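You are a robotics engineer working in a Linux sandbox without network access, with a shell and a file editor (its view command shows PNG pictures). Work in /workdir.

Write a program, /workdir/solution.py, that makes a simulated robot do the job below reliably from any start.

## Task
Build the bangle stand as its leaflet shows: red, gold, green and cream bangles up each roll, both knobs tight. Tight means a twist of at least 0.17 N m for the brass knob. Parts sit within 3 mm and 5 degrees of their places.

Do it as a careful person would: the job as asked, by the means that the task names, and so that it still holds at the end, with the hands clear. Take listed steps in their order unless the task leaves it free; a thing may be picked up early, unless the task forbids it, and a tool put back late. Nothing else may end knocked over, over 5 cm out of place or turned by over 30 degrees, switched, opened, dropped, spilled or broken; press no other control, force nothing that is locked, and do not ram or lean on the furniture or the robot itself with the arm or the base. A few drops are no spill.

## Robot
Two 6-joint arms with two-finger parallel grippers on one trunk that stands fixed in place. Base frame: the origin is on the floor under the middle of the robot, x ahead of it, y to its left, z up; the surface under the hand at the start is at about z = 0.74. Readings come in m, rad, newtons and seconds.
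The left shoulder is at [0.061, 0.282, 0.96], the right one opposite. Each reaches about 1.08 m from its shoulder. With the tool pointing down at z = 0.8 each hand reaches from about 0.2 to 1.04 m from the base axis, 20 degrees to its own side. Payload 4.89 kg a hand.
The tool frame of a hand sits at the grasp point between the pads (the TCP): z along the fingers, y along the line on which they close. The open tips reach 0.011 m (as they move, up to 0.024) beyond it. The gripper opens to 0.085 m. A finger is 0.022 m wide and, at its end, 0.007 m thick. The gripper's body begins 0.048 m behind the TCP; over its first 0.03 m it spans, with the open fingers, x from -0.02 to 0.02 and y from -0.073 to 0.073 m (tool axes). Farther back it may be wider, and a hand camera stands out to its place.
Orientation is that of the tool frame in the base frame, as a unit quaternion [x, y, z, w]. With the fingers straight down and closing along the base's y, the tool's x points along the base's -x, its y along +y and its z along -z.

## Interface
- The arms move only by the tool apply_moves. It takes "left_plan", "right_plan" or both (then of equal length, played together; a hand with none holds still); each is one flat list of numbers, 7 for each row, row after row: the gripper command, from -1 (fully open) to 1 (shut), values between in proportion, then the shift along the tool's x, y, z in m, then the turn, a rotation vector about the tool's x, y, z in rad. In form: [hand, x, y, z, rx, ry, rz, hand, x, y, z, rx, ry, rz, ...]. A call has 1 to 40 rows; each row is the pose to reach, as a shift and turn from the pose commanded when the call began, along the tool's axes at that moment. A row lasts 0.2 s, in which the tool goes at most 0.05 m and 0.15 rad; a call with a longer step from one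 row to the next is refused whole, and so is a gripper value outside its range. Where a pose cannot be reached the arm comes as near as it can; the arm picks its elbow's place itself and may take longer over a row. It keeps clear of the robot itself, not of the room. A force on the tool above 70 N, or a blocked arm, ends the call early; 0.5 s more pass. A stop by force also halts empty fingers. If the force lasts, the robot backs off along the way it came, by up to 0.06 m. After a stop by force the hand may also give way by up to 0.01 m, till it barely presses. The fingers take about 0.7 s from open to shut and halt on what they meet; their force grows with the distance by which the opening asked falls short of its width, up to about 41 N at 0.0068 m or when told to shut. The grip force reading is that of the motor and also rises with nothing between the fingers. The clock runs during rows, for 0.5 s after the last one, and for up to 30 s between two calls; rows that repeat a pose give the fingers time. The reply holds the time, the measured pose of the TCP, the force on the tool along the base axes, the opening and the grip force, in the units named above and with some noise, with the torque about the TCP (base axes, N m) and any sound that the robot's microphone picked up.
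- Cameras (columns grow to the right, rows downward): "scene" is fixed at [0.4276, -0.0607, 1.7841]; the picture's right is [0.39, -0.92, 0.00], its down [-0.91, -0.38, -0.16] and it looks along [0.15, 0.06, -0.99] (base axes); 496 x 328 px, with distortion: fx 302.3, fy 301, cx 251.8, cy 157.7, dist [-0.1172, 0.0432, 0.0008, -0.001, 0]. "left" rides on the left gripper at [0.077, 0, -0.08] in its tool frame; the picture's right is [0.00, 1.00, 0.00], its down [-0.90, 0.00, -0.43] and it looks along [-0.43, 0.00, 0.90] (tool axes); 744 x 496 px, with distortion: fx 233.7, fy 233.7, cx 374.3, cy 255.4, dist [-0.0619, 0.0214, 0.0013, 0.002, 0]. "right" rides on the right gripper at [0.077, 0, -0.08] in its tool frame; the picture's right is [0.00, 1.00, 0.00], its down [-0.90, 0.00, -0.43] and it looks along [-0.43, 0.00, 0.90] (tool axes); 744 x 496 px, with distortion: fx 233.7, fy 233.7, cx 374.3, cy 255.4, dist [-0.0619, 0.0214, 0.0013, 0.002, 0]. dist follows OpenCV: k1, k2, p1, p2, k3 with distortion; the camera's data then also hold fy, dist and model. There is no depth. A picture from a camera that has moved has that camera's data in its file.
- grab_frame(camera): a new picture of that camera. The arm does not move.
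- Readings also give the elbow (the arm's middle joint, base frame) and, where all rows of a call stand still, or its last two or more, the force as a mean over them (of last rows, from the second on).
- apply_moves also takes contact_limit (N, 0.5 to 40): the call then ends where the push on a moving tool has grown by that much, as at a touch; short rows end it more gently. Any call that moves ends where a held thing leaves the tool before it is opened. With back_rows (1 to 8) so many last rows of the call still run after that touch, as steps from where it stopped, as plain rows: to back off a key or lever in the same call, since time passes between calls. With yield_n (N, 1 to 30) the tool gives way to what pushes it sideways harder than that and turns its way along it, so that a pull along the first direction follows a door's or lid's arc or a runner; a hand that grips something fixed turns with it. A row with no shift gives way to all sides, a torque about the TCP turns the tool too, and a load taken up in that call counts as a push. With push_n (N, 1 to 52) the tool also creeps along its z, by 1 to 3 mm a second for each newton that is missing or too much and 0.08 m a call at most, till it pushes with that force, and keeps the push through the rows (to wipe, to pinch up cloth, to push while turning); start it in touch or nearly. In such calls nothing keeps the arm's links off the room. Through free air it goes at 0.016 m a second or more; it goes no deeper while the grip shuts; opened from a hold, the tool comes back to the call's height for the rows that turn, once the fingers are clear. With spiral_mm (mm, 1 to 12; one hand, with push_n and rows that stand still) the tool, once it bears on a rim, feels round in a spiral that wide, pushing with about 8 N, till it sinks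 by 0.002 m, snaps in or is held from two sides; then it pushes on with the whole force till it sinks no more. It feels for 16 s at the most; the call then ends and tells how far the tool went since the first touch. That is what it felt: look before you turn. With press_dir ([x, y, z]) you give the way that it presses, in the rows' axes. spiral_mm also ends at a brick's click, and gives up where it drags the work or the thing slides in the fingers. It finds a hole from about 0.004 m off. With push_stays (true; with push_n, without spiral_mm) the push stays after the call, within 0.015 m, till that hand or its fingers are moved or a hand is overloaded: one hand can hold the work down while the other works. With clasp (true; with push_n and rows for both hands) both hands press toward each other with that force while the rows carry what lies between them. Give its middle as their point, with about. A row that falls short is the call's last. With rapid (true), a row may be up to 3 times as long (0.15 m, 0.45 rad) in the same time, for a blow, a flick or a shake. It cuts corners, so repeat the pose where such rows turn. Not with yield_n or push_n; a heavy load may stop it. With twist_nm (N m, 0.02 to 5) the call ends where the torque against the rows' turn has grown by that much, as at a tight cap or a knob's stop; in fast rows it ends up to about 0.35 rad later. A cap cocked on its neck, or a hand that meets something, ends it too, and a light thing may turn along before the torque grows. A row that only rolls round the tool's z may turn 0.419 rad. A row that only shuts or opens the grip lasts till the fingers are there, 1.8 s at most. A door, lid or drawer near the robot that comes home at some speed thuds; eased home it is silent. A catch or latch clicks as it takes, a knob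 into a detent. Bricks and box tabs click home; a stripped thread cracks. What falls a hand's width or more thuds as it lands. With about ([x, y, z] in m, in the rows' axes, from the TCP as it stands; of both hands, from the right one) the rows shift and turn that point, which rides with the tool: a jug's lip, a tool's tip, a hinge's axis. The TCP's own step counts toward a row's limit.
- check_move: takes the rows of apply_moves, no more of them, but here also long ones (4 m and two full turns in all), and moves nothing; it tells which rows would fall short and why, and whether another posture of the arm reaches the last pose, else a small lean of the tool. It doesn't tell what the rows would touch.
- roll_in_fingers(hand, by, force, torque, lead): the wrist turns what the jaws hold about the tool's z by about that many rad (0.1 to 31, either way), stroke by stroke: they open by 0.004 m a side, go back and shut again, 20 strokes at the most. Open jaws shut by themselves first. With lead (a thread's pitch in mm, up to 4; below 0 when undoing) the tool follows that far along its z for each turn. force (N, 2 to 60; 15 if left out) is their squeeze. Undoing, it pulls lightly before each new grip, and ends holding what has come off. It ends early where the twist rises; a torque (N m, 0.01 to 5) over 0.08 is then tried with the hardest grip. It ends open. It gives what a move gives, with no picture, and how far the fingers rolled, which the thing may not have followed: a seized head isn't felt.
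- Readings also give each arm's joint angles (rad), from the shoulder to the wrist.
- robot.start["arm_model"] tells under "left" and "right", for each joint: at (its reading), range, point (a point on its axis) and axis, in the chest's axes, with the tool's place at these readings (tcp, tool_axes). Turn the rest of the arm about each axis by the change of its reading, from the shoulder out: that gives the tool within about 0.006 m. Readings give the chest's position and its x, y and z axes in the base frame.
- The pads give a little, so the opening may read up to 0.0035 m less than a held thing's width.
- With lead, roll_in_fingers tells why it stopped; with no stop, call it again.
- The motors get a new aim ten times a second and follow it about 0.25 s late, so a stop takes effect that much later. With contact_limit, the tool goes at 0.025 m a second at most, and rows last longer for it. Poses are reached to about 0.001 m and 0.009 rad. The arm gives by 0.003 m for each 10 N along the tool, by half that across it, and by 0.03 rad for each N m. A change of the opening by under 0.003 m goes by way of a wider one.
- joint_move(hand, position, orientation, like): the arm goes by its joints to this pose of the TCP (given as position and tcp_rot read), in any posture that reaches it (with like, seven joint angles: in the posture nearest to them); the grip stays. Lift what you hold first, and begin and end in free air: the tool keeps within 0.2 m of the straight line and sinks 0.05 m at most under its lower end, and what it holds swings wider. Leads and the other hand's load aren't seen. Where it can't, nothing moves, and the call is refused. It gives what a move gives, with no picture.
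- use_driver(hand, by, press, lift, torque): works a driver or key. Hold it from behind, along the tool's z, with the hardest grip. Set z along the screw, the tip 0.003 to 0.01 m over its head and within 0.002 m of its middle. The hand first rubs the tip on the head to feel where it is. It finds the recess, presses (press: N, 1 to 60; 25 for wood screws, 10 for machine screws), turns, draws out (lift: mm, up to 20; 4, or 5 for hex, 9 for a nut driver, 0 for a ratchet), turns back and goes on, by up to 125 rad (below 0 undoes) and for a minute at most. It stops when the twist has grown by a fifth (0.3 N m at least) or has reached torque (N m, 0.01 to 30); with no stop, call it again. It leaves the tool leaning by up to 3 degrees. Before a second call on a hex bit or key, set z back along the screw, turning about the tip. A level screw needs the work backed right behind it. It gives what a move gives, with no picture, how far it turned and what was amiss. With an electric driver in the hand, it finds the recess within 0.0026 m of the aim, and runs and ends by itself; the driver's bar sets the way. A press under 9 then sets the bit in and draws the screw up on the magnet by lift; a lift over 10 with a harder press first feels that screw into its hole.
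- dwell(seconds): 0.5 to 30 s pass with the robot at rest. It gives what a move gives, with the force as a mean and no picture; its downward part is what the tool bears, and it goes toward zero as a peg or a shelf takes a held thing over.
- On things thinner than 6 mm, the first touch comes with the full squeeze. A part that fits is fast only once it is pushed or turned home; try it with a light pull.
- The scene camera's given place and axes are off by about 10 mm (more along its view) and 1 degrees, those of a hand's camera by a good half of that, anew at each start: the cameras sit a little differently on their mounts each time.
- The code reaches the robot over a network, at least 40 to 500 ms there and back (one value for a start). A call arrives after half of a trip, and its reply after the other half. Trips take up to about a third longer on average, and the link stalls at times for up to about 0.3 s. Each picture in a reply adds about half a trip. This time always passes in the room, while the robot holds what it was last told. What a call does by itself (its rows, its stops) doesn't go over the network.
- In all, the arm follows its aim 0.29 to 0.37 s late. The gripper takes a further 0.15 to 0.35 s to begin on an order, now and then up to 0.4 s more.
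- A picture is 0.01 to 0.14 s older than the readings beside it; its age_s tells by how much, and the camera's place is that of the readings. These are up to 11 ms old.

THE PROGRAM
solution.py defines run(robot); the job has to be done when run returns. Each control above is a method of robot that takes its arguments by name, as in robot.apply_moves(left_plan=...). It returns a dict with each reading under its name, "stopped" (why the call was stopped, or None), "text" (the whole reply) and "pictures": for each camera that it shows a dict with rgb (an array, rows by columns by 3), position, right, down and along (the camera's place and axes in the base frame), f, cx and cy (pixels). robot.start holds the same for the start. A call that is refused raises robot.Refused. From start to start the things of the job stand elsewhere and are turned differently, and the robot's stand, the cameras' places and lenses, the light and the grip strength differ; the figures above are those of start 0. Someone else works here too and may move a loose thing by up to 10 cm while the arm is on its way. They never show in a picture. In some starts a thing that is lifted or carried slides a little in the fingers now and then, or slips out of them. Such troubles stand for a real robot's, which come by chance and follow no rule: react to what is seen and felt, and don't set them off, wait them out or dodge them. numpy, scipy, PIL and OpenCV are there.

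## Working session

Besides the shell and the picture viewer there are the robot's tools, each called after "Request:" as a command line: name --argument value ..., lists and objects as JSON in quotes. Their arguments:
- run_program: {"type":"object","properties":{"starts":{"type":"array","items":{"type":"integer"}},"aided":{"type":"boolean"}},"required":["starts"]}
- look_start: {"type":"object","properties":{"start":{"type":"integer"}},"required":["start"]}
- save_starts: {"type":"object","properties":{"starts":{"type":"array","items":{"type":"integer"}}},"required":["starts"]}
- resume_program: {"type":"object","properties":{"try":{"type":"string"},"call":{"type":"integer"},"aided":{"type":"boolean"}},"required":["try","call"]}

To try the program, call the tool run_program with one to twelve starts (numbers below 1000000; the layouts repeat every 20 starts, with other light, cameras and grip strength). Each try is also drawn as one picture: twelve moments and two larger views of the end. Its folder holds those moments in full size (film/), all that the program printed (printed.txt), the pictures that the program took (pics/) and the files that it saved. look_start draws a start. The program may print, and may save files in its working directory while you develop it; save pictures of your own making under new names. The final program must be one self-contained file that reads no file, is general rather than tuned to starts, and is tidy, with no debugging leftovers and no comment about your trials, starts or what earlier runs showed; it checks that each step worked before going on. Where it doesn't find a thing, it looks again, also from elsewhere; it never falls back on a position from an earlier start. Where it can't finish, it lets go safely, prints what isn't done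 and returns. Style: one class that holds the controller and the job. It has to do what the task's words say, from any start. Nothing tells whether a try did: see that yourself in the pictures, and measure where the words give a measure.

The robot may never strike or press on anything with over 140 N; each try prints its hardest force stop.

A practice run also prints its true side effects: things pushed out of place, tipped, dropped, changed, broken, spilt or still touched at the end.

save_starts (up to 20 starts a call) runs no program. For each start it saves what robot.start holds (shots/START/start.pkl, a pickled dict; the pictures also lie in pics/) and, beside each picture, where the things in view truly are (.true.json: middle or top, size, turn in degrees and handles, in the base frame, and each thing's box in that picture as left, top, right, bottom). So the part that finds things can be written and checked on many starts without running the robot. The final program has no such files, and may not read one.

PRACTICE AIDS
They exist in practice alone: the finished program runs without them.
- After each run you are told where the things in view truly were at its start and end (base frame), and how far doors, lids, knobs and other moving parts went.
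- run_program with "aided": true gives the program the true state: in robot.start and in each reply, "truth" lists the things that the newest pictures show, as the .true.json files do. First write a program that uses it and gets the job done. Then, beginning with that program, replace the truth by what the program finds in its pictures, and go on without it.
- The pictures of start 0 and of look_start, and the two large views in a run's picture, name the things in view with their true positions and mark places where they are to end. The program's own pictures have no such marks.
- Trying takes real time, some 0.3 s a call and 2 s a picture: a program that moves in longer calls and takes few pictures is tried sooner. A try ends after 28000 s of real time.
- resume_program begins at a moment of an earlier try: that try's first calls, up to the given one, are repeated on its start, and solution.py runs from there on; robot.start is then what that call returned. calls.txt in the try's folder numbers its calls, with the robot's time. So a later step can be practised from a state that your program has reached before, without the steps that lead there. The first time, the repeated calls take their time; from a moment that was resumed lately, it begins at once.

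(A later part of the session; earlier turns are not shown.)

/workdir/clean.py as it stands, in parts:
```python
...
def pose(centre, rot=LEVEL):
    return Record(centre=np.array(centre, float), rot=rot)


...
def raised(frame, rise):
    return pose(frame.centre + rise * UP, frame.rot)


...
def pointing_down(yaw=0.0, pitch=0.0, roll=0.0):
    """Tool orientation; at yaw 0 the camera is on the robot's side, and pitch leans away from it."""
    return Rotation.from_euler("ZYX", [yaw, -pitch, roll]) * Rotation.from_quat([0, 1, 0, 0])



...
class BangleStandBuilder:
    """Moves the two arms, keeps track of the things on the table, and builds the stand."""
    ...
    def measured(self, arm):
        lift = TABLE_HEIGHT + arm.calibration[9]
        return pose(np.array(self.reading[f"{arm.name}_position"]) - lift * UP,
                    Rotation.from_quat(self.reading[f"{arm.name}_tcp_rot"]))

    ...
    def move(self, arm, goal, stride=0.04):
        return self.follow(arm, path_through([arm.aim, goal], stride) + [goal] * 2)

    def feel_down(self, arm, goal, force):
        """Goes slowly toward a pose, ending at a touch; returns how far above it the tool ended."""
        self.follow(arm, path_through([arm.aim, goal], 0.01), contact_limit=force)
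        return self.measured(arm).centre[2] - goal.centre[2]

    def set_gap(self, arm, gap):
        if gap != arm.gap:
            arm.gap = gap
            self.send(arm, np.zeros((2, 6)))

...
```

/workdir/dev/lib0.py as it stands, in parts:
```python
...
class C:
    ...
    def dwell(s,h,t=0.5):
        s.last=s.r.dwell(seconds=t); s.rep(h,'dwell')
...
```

```bash
cd /workdir && cat runs/015_start0/dbg.txt | sed "s/{'truth.*//" | cut -c1-300
```

```text
(0, 0, 0)      2.4 [-0.4  0.2 -0.6] [0. 0. 0.] None {'left_mean force': [-0.38, 0.99, -0.02], 'right_mean force': [-0.2, -0.04, 0.13], "left joints allow a turn about the tool's z of": [2.443, -3.491]}
S              5.3 [1.4 0.6 0.1] [0.  0.  3.6] None {'left_mean force': [0.14, -0.38, 0.26], 'right_mean force': [0.43, 0.48, 0.39], "right joints allow a turn about the tool's z of": [1.396, -4.712]}
  probe        7.3 [0.6 0.1 0.1] [0.  0.  3.6] None {"right joints allow a turn about the tool's z of": [1.396, -4.712]}
P              11.4 [-1.2  0.  -0.3] [ 4.  2. -2.] None {'left_mean force': [-0.06, -0.02, -0.13], 'right_mean force': [-1.02, -0.73, 0.15], "right joints allow a turn about the tool's z of": [3.491, -2.443]}
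  probe        13.4 [-0.8 -0.1  0.2] [ 4.  2. -2.] None {"right joints allow a turn about the tool's z of": [3.491, -2.443]}
Q              17.1 [-0.7 -0.2 -0.2] [ 4.  2. -2.] None {'left_mean force': [0.28, 0.01, -0.12], 'right_mean force': [0.63, 0.61, 0.21], "right joints allow a turn about the tool's z of": [2.793, -3.142]}
  probe        19.1 [ 0.4 -0.6  0.2] [ 4.  2. -2.] None {"right joints allow a turn about the tool's z of": [2.793, -3.142]}
S              22.0 [-0.8  0.   0.4] [ 0.5 -2.8  0.8] None {'left_mean force': [0.01, -0.04, 0.15], 'right_mean force': [-0.58, 0.52, 0.28], "right joints allow a turn about the tool's z of": [1.396, -4.712]}
  probe        24.0 [-0.4  0.   0.4] [ 0.5 -2.8  1.9] None {"right joints allow a turn about the tool's z of": [1.396, -4.712]}
P              28.2 [ 0.9  1.2 -0.1] [-2.  0. -2.] None {'left_mean force': [0.11, -0.08, -0.02], 'right_mean force': [-0.72, -0.81, -0.01], "right joints allow a turn about the tool's z of": [3.491, -2.443]}
  probe        30.1 [ 0.5  0.2 -0.2] [ 0.  0. -2.] None {"right joints allow a turn about the tool's z of": [3.491, -2.443]}
Q              33.9 [-0.4  1.5 -0. ] [-2.  0. -2.] None {'left_mean force': [-0.34, -0.01, 0.02], 'right_mean force': [0.71, 0.28, 0.28], "right joints allow a turn about the tool's z of": [2.793, -3.142]}
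  probe        35.8 [ 0.   1.  -0.2] [-2.  0. -2.] None {"right joints allow a turn about the tool's z of": [2.793, -3.142]}
S              38.8 [ 0.1 -0.2 -0.2] [-2.3 -3.3  1.9] None {'left_mean force': [-0.03, 0.28, -0.04], 'right_mean force': [-0.31, 0.23, 0.31], "right joints allow a turn about the tool's z of": [1.396, -4.712]}
  probe        40.7 [ 0.1 -0.2 -0.1] [-2.3 -3.3  1.9] None {"right joints allow a turn about the tool's z of": [1.396, -4.712]}
P              44.9 [-0.1  0.3  0.3] [ 4. -2.  2.] None {'left_mean force': [-0.14, 0.24, 0.2], 'right_mean force': [-0.49, -0.66, -0.04], "right joints allow a turn about the tool's z of": [3.491, -2.443]}
  probe        46.9 [-0.2 -0.2  0.1] [ 4. -2.  2.] None {"right joints allow a turn about the tool's z of": [3.491, -2.443]}
Q              50.6 [-0.9  0.3  0.2] [ 4. -2.  2.] None {'left_mean force': [0.01, -0.19, 0.17], 'right_mean force': [0.65, 0.37, 0.07], "right joints allow a turn about the tool's z of": [2.793, -3.142]}
  probe        52.6 [-0.8  0.3  0.1] [ 4. -2.  2.] None {"right joints allow a turn about the tool's z of": [2.793, -3.142]}
P              56.4 [0.  0.  0.6] [ 4. -2.  2.] None {'left_mean force': [-0.02, 0.26, -0.25], 'right_mean force': [-0.94, -0.55, -0.11], "right joints allow a turn about the tool's z of": [3.491, -2.443]}
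idle           57.5 [0.2 0.  0.7] [ 4. -2.  2.] None {'left_mean force': [0.0, -0.13, -0.32], 'right_mean force': [-0.13, 0.05, 0.49], "left joints allow a turn about the tool's z of": [2.443, -3.491]}
idle           58.7 [0.2 0.  0.7] [ 4. -2.  2.] None {'left_mean force': [-0.05, -0.06, -0.21], 'right_mean force': [-0.13, 0.31, -0.12], "left joints allow a turn about the tool's z of": [2.443, -3.491]}
Q              62.5 [ 0.3 -1.  -0.3] [ 4. -2.  2.] None {'left_mean force': [-0.08, -0.32, 0.24], 'right_mean force': [0.56, 0.32, 0.46], "right joints allow a turn about the tool's z of": [2.793, -3.142]}
  probe        64.4 [-0.2 -0.5 -0.8] [ 4. -2.  2.] None {"right joints allow a turn about the tool's z of": [2.793, -3.142]}
P              68.2 [ 0.1  0.6 -0.5] [ 4. -2.  2.] None {'left_mean force': [-0.14, 0.05, -0.28], 'right_mean force': [-1.02, -0.39, 0.1], "right joints allow a turn about the tool's z of": [3.491, -2.443]}
idle           69.3 [ 0.2  0.5 -0.4] [ 4. -2.  2.] None {'left_mean force': [0.28, 0.08, -0.02], 'right_mean force': [0.16, -0.05, -0.04], "left joints allow a turn about the tool's z of": [2.443, -3.491]}
idle           70.5 [ 0.2  0.5 -0.4] [ 4. -2.  2.] None {'left_mean force': [0.23, -0.08, -0.06], 'right_mean force': [0.23, 0.38, 0.1], "left joints allow a turn about the tool's z of": [2.443, -3.491]}
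Q              74.2 [-0.3 -0.   0.1] [ 4. -2.  2.] None {'left_mean force': [0.21, 0.12, 0.1], 'right_mean force': [0.62, 0.27, -0.2], "right joints allow a turn about the tool's z of": [2.793, -3.142]}
  probe        76.2 [-0.3  0.3  0.2] [ 4. -2.  2.] None {"right joints allow a turn about the tool's z of": [2.793, -3.142]}
P              80.0 [-1.1 -1.  -0.3] [ 4. -2.  0.] None {'left_mean force': [0.01, 0.1, -0.43], 'right_mean force': [-0.85, -0.51, 0.1], "right joints allow a turn about the tool's z of": [3.491, -2.443]}
idle           81.1 [-0.9 -1.  -0.3] [ 4. -2.  0.] None {'left_mean force': [0.17, -0.03, -0.03], 'right_mean force': [0.03, -0.11, 0.01], "left joints allow a turn about the tool's z of": [2.443, -3.491]}
idle           82.3 [-0.9 -1.  -0.3] [ 4. -2.  0.] None {'left_mean force': [-0.15, 0.02, 0.19], 'right_mean force': [0.14, 0.05, -0.12], "left joints allow a turn about the tool's z of": [2.443, -3.491]}
Q              86.1 [-0.2  0.2 -0.9] [2. 0. 0.] None {'left_mean force': [0.0, -0.11, -0.02], 'right_mean force': [0.58, 0.41, 0.0], "right joints allow a turn about the tool's z of": [2.793, -3.142]}
  probe        88.0 [-0.1 -0.  -0.3] [2. 2. 0.] None {"right joints allow a turn about the tool's z of": [2.793, -3.142]}
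travel         94.7 [-0.7  0.3  0.3] [2. 0. 0.] None {'left_mean force': [0.05, 0.2, -0.18], 'right_mean force': [-0.82, -0.45, -0.04], "right joints allow a turn about the tool's z of": [3.491, -2.443]}
  probe        96.7 [-0.1  0.1  0. ] [2. 2. 0.] None {"right joints allow a turn about the tool's z of": [3.491, -2.443]}
travel         100.8 [ 1.1 -0.2  0.4] [2. 2. 0.] None {'left_mean force': [0.04, 0.11, 0.35], 'right_mean force': [0.36, 0.38, 0.23], "right joints allow a turn about the tool's z of": [2.793, -3.142]}
  probe        102.8 [ 0.1 -0.6  0. ] [2. 2. 0.] None {"right joints allow a turn about the tool's z of": [2.793, -3.142]}
travel         108.3 [-1.4  1.3 -0.1] [2. 0. 0.] None {'left_mean force': [0.22, 0.66, -0.03], 'right_mean force': [-0.81, -0.68, 0.2], "right joints allow a turn about the tool's z of": [3.491, -2.443]}
  probe        110.3 [-0.8  0.4 -0.1] [2. 0. 0.] None {"right joints allow a turn about the tool's z of": [3.491, -2.443]}
travel         114.5 [-0.3 -0.6 -0.4] [2. 0. 0.] None {'left_mean force': [0.0, -0.05, 0.31], 'right_mean force': [0.46, 0.2, 0.16], "right joints allow a turn about the tool's z of": [2.793, -3.142]}
  probe        116.4 [-0.4 -0.6 -0.5] [2. 2. 0.] None {"right joints allow a turn about the tool's z of": [2.793, -3.142]}
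travel         122.0 [ 0.   0.1 -0.1] [2. 0. 0.] None {'left_mean force': [0.2, 0.15, 0.13], 'right_mean force': [-1.05, -0.41, 0.1], "right joints allow a turn about the tool's z of": [3.491, -2.443]}
  probe        124.0 [-0.6 -0.3  0.7] [2. 0. 0.] None {"right joints allow a turn about the tool's z of": [3.491, -2.443]}
travel         128.2 [-0.8  1.1 -0.4] [2. 0. 0.] None {'left_mean force': [0.02, -0.1, 0.04], 'right_mean force': [0.61, 0.41, 0.18], "right joints allow a turn about the tool's z of": [2.793, -3.142]}
  probe        130.2 [-0.2  0.3 -0.1] [2. 2. 0.] None {"right joints allow a turn about the tool's z of": [2.793, -3.142]}
edge           132.4 [-20.8  36.4 -17.7] [ 2. -4.  0.] None {'right hand out of reach, approached as far as the arm can': 'row 7 (row 7: joint 3 at its end (1 is at the shoulder); short by 0.006 m and 0.0 rad)', "right joints allow a turn about the tool's z of": [3.142, -2.793]}
clock: 132.4
left_position: [0.4199, 0.4499, 1.0494]
left_tcp_rot: [0.0, 1.0, 0.0, 0.0]
left_ft_force: [0.3, -0.3, 0.7]
left_ft_torque: [-0.01, 0.01, 0.01]
left_finger_gap: 0.0852
left_gripper_force: 0.1
left_joint angles: [-0.464, -0.365, 0.0, 2.103, 1.74, 1.571, -0.464]
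left_elbow: [-0.0711, 0.3458, 1.354]
right_position: [0.9292, -0.3836, 1.0223]
right_tcp_rot: [0.0, 1.0, 0.001, 0.002]
right_ft_force: [-0.5, 0.4, -0.4]
right_ft_torque: [0.0, -0.01, 0.0]
right_finger_gap: 0.0853
right_gripper_force: 0.1
right_joint angles: [-0.113, 1.18, 0.0, 0.021, 1.204, 1.567, -0.113]
right_elbow: [0.4499, -0.4588, 1.1188]
right hand out of reach, approached as far as the arm can: row 7 (row 7: joint 3 at its end (1 is at the shoulder); short by 0.006 m and 0.0 rad)
right joints allow a turn about the tool's z of: [3.142, -2.793]
chest position: [-0.0003, 0.0002, 0.9603]
chest axes: [[1.0, -0.0001, 0.0], [0.0001, 1.0, 0.0001], [0.0, -0.0001, 1.0]]
```

```bash
cd /workdir && cat clean.py > solution.py && cat >> solution.py <<'E'

def run(robot):
    import time
    b=BangleStandBuilder(robot); f=open('dbg.txt','w')
    l,r=b.arms
    def rep(a,tag):
        m=b.measured(a)
        print(tag.ljust(14),b.reading['clock'],((m.centre-a.aim.centre)*1e3).round(1),((m.rot*a.aim.rot.inv()).as_rotvec()*1e3).round(1),(b.reading['stopped'] or '')[:300],file=f,flush=True)
    def go(a,xyz,ang=(0,0,0),tag='',**k):
        b.move(a,pose(xyz,pointing_down(*np.radians(ang))),**k)
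    def probe(a,tag):
        b.feel_down(a,raised(a.aim,-0.03),8); rep(a,'  probe '+tag)
    go(l,[0.42,0.45,0.31]); a=r
    P=[0.42,-0.45,0.31]; Q=[0.816,-0.1,0.235]
    def jm():
        b.reading=robot.joint_move(hand='right',position=(a.aim.centre+[0,0,.74]).tolist(),orientation=a.aim.rot.as_quat().tolist(),like=b.reading['right_joint angles']); rep(a,'joint_move')
    def dw(): b.reading=robot.dwell(seconds=1)
    acts=[('still',lambda:b.move(a,a.aim)),('sleep',lambda:time.sleep(8)),('dwell',dw),('othergrip',lambda:b.set_gap(l,0.06)),('jm',jm),('owngrip',lambda:b.set_gap(a,0.06)),('jm',jm),('owngrip',lambda:b.set_gap(a,0.08)),('jm',jm)]
    for name,act in acts:
        go(a,P); probe(a,'P before')
        for ang in ((0,0,25),(-70,0,0),(0,0,-25),(70,0,0),(0,20,0)):
            go(a,P,ang); go(a,P); m=b.measured(a)
            if (m.rot*a.aim.rot.inv()).magnitude()>0.0045: break
        rep(a,'P '+name); act(); go(a,Q); probe(a,'Q after')
E
```

```text
(no output)
```

Request:
run_program --starts '[0]' --aided true

```text
start 0: the program ran to its end; ended at 203 s after 79 calls; force stops 0; side effects: none; picture: runs/016_start0/film.png
truly, at the start (base frame, m): granite base middle [0.681, 0.056, 0.802], turned -85.0 degrees; bangle middle [0.429, 0.21, 0.747], turned -108.0 degrees; bangle middle [0.712, -0.156, 0.747], turned 144.0 degrees; bangle middle [0.774, -0.299, 0.747], turned 118.0 degrees; bangle middle [0.792, -0.05, 0.747], turned 94.0 degrees; bangle middle [0.679, 0.283, 0.747], turned 172.0 degrees; bangle middle [0.562, -0.263, 0.747], turned 33.0 degrees; bangle middle [0.552, 0.131, 0.747], turned -78.0 degrees; bangle middle [0.8, 0.14, 0.747], turned -110.0 degrees; flocked roll middle [0.539, 0.264, 0.779],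 turned 170.0 degrees; flocked roll middle [0.816, -0.157, 0.779], turned 10.0 degrees; carrying bar middle [0.533, -0.031, 0.746], turned -110.0 degrees; brass knob middle [0.783, 0.304, 0.751], turned 158.0 degrees; brass knob middle [0.561, -0.15, 0.751], turned 160.0 degrees; leg clamp middle [0.62, -0.405, 0.744], turned 0.0 degrees; clamp screw middle [0.67, -0.405, 0.754], turned 90.0 degrees
truly, at the end (base frame, m): granite base middle [0.681, 0.056, 0.802], turned -85.0 degrees; bangle middle [0.429, 0.21, 0.747], turned -108.0 degrees; bangle middle [0.712, -0.156, 0.747], turned 144.0 degrees; bangle middle [0.774, -0.299, 0.747], turned 118.0 degrees; bangle middle [0.792, -0.05, 0.747], turned 94.0 degrees; bangle middle [0.679, 0.283, 0.747], turned 172.0 degrees; bangle middle [0.562, -0.263, 0.747], turned 33.0 degrees; bangle middle [0.552, 0.131, 0.747], turned -78.0 degrees; bangle middle [0.8, 0.14, 0.747], turned -110.0 degrees; flocked roll middle [0.539, 0.264, 0.779], turned 170.0 degrees; flocked roll middle [0.816, -0.157, 0.779], turned 10.0 degrees; carrying bar middle [0.533, -0.031, 0.746], turned -110.0 degrees; brass knob middle [0.783, 0.304, 0.751], turned 158.0 degrees; brass knob middle [0.561, -0.15, 0.751], turned 160.0 degrees; bangle leaflet middle [0.973, 0.012, 0.873], turned -91.0 degrees; duster middle [0.633, 0.484, 0.746], its own corners [[0.551, 0.399, 0.744], [0.711, 0.405, 0.741], [0.699, 0.563, 0.743], [0.545, 0.558, 0.741]], 80% lying open
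```

```bash
cd /workdir && cat runs/016_start0/dbg.txt | cut -c1-300
```

```text
  probe P before 6.9 [1.  0.2 0.1] [0. 0. 0.] 
P still        10.8 [ 0.3 -0.1  0.4] [-0. -6.  2.] 
  probe Q after 17.9 [-0.2 -0.1  0.4] [ 0. -6.  2.] 
  probe P before 24.0 [0.4 0.4 0. ] [-2.  0.  2.] 
P sleep        27.9 [ 0.6  0.2 -0.1] [ 2. -4.  4.] 
  probe Q after 41.8 [-0.4  0.2 -0.5] [-2.  0.  4.] 
  probe P before 47.8 [ 0.7  0.1 -0.3] [-2.  2.  4.] 
P dwell        61.5 [-0.3 -0.1  0.2] [-2. -4.  2.] 
  probe Q after 69.0 [ 0.  -0.5 -0.4] [-2. -4.  2.] 
  probe P before 74.9 [ 0.5 -0.3  0.3] [0. 0. 2.] 
P othergrip    84.7 [-0.1  0.1 -0.4] [ 4. -2. -4.] 
  probe Q after 92.2 [0.3 0.9 0.3] [ 4. -4. -4.] 
  probe P before 98.1 [-0.3  0.4  0.3] [ 4. -2. -4.] 
P jm           111.9 [0.5 0.2 0.3] [ 2. -4.  2.] 
joint_move     112.8 [0.5 0.2 0.3] [ 0. -4.  2.] 
  probe Q after 118.8 [-0.7  0.2  0.3] [ 0. -4.  2.] 
  probe P before 124.7 [-0.3 -0.3  0.2] [ 2. -2.  2.] 
P owngrip      128.6 [0.4 0.2 0.1] [ 6. -2.  4.] 
  probe Q after 136.1 [-0.2  0.7  0.2] [2. 4. 4.] 
  probe P before 142.1 [-0.4  0.   0. ] [2. 4. 4.] 
P jm           146.0 [0.3 0.2 0. ] [ 4. -2.  4.] 
joint_move     146.9 [0.2 0.2 0. ] [ 4. -2.  4.] 
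  probe Q after 152.9 [-0.1 -0.5 -0.5] [2. 2. 4.] 
  probe P before 158.8 [-0.1  0.1 -0.1] [2. 2. 4.] 
P owngrip      172.5 [ 0.4 -0.3  0.5] [-2. -4.  2.] 
  probe Q after 180.2 [-0.1  0.8 -0.2] [-2. -4.  2.] 
  probe P before 186.1 [-0.3  0.2  0.3] [-2. -2.  2.] 
P jm           195.9 [0.  0.3 0.2] [ 4. -2. -4.] 
joint_move     196.9 [0.  0.3 0.2] [ 4. -2. -4.] 
  probe Q after 202.8 [-0.1  0.5 -0.4] [ 4. -2. -4.] 
```

```bash
cd /workdir && ls && cat build.sh && wc -l src/*.py dev/*.py && cat src/a_head.py
```

```text
build.sh
clean.py
dev
pics
runs
shots
solution.py
src
start0
tmp
#!/bin/bash
# build.sh            -> clean solution.py ; build.sh dev [state.pkl] -> with the logging wrapper
cd /workdir
python3 - "$@" <<'P'
import sys,glob
parts=[open(f).read().strip('\n') for f in sorted(glob.glob('src/[a-e]_*.py'))]
s='\n\n\n'.join(parts)+'\n'
open('clean.py','w').write(s)
if len(sys.argv)>1:
    s+="\n_RESUME=%r\n_TRACED='explore get_to_know fit_next search plan_grasp pick look_closely check_load follow_stand place seat set_down is_fitted tighten take_stock'.split()\n"%(sys.argv[2] if len(sys.argv)>2 else None)
    s+=open('dev/debug.py').read()
open('solution.py','w').write(s)
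P
python3 -c "import ast;ast.parse(open('/workdir/solution.py').read())" && wc -l solution.py
  153 src/a_head.py
  375 src/b_vision.py
   79 src/c_parts.py
   79 src/d_room.py
  560 src/e_job.py
  105 dev/debug.py
   25 dev/e10.py
   33 dev/e2.py
   36 dev/e3.py
   32 dev/e4.py
   24 dev/e5.py
   23 dev/e6.py
    9 dev/e7.py
   31 dev/e8.py
   25 dev/e9.py
   43 dev/lib0.py
 1632 total
"""Builds the bangle stand: two rolls, four colours of bangles, the bar and two tight knobs.

Everything is measured with the hand cameras, which are first calibrated on the speckles of the
granite base.  Positions are in the robot's base axes, with heights counted from the table top.
"""
from types import SimpleNamespace as Record

import cv2
import numpy as np
from scipy.optimize import least_squares
from scipy.spatial.transform import Rotation

UP = np.array([0.0, 0.0, 1.0])
LEVEL = Rotation.identity()

# The robot.
TABLE_HEIGHT = 0.74
CAMERA_PLACE = np.array([0.077, 0.0, -0.08])
CAMERA_TURN = Rotation.from_euler("xyz", [-25.5, 0, 90], degrees=True)
FULL_GAP = 0.085
PALM_DEPTH = 0.046
TRAVEL_HEIGHT = 0.215
MAX_YAW = 1.9

# The stand.
BASE_TOP = 0.022
ROD_TOP = 0.124
ROD_OFFSET = 0.052
COLOURS = ("red", "gold", "green", "cream")
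KNOB_TIGHT_HEIGHT = 0.123
THREAD_LEAD = 0.00125 / (2 * np.pi)
KNOB_TORQUE = 0.28

# The leaflet's steps: kind of part, colour, height of its middle, and on which rods it goes.
STEPS = ([Record(kind="roll", colour=None, height=0.061, sides=(-1, 1))]
         + [Record(kind="bangle", colour=colour, height=0.029 + 0.014 * level, sides=(-1, 1))
            for level, colour in enumerate(COLOURS)]
         + [Record(kind="bar", colour=None, height=0.106, sides=(0,)),
            Record(kind="knob", colour=None, height=0.130, sides=(-1, 1))])

# How parts are held: the gap they leave, the height of the spot that is held, and how far that
# spot lies beyond the tool's grasp point.
GRIPS = {"roll": Record(width=0.050, height=0.062, depth=0.0),
         "bangle": Record(width=0.0625, height=0.007, depth=0.016),
         "bar": Record(width=0.028, height=0.006, depth=0.020),
         "knob": Record(width=0.0265, height=0.011, depth=0.0185)}


# ---------------------------------------------------------------------------------- shapes, poses

def solid(profile, core=(0.0, 0.0), bore=0.0, holes=(0.0,)):
    """A body made of (radius, height) rings round a rectangular core, with holes along its x."""
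    angles = (np.arange(48) + 0.5) * np.pi / 24
    circle = np.c_[np.cos(angles), np.sin(angles)]
    rings = [np.c_[r * circle + np.sign(circle) * core, np.full(48, z)] for r, z in profile]
    return Record(rings=rings, circle=circle, core=np.array(core), bore=bore,
                  holes=holes if bore else (), half=profile[-1][1],
                  radius=max(r for r, _ in profile), thin=bore > profile[-1][1])


SHAPES = {
    "base": solid([(0.020, -0.011), (0.020, 0.011)], core=(0.080, 0.026)),
    "rod": solid([(0.0035, -0.051), (0.0035, 0.0505), (0.003, 0.051)]),
    "roll": solid([(0.0247, -0.039), (0.0247, 0.027), (0.0189, 0.039)], bore=0.0044),
    "bangle": solid([(0.0305, -0.007), (0.0305, 0.007)], bore=0.0268),
    "bar": solid([(0.012, -0.006), (0.012, 0.006)], core=(0.0627, 0.0014), bore=0.0044,
                 holes=(-ROD_OFFSET, ROD_OFFSET)),
    "knob": solid([(0.009, -0.011), (0.0133, -0.002), (0.0133, 0.007), (0.0105, 0.011)]),
}


def pose(centre, rot=LEVEL):
    return Record(centre=np.array(centre, float), rot=rot)


def about_z(angle):
    return Rotation.from_rotvec(angle * UP)


def heading(rot):
    x, y, _ = rot.apply([1.0, 0.0, 0.0])
    return np.arctan2(y, x)


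def wrap(angle, period=2 * np.pi):
    return (angle + period / 2) % period - period / 2


def to_world(frame, points):
    return frame.centre + np.asarray(points, float) @ frame.rot.as_matrix().T


def to_frame(frame, points):
    return (np.asarray(points, float) - frame.centre) @ frame.rot.as_matrix()


def compose(outer, inner):
    return pose(to_world(outer, inner.centre), outer.rot * inner.rot)


def relative(outer, other):
    return pose(to_frame(outer, other.centre), outer.rot.inv() * other.rot)


def inverse(frame):
    return relative(frame, pose([0, 0, 0]))


def raised(frame, rise):
    return pose(frame.centre + rise * UP, frame.rot)


def apart(one, other):
    """Level distance between two poses."""
    return np.hypot(*(one.centre - other.centre)[:2])


def nudged(frame, twist):
    return pose(frame.centre + twist[:3], Rotation.from_rotvec(twist[3:]) * frame.rot)


def ramp(value, low, high):
    return np.clip((value - low) / (high - low), 0, 1)


def pointing_down(yaw=0.0, pitch=0.0, roll=0.0):
    """Tool orientation; at yaw 0 the camera is on the robot's side, and pitch leans away from it."""
    return Rotation.from_euler("ZYX", [yaw, -pitch, roll]) * Rotation.from_quat([0, 1, 0, 0])



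def tool_angles(rot):
    """The yaw, pitch and roll that pointing_down takes."""
    return (rot * pointing_down().inv()).as_euler("ZYX") * [1, -1, 1]


def path_through(corners, stride):
    """Tool poses in short steps from the first corner through the others."""
    poses = []
    for start, end in zip(corners, corners[1:]):
        angles, shift = tool_angles(start.rot), end.centre - start.centre
        turn = tool_angles(end.rot) - angles
        count = int(np.ceil(max(np.linalg.norm(shift) / stride, np.abs(turn).sum() / 0.14) - 0.01))
        poses += [pose(start.centre + share * shift, pointing_down(*angles + share * turn))
                  for share in np.arange(1, count + 1) / max(count, 1)]
    return poses


def headroom(side, tool):
    """How much higher the tool of the arm on this side could be; below zero it is out of reach."""
    x, y, z = to_world(tool, [0, 0, -0.242]) - [0.06, 0.42 * side, 0.96 - TABLE_HEIGHT]
    out = np.sqrt(max(x * x + y * y - 0.134 ** 2, 0)) - 0.1
    return np.sqrt(0.809 ** 2 - out ** 2) - z if out < 0.809 else -1.0
```

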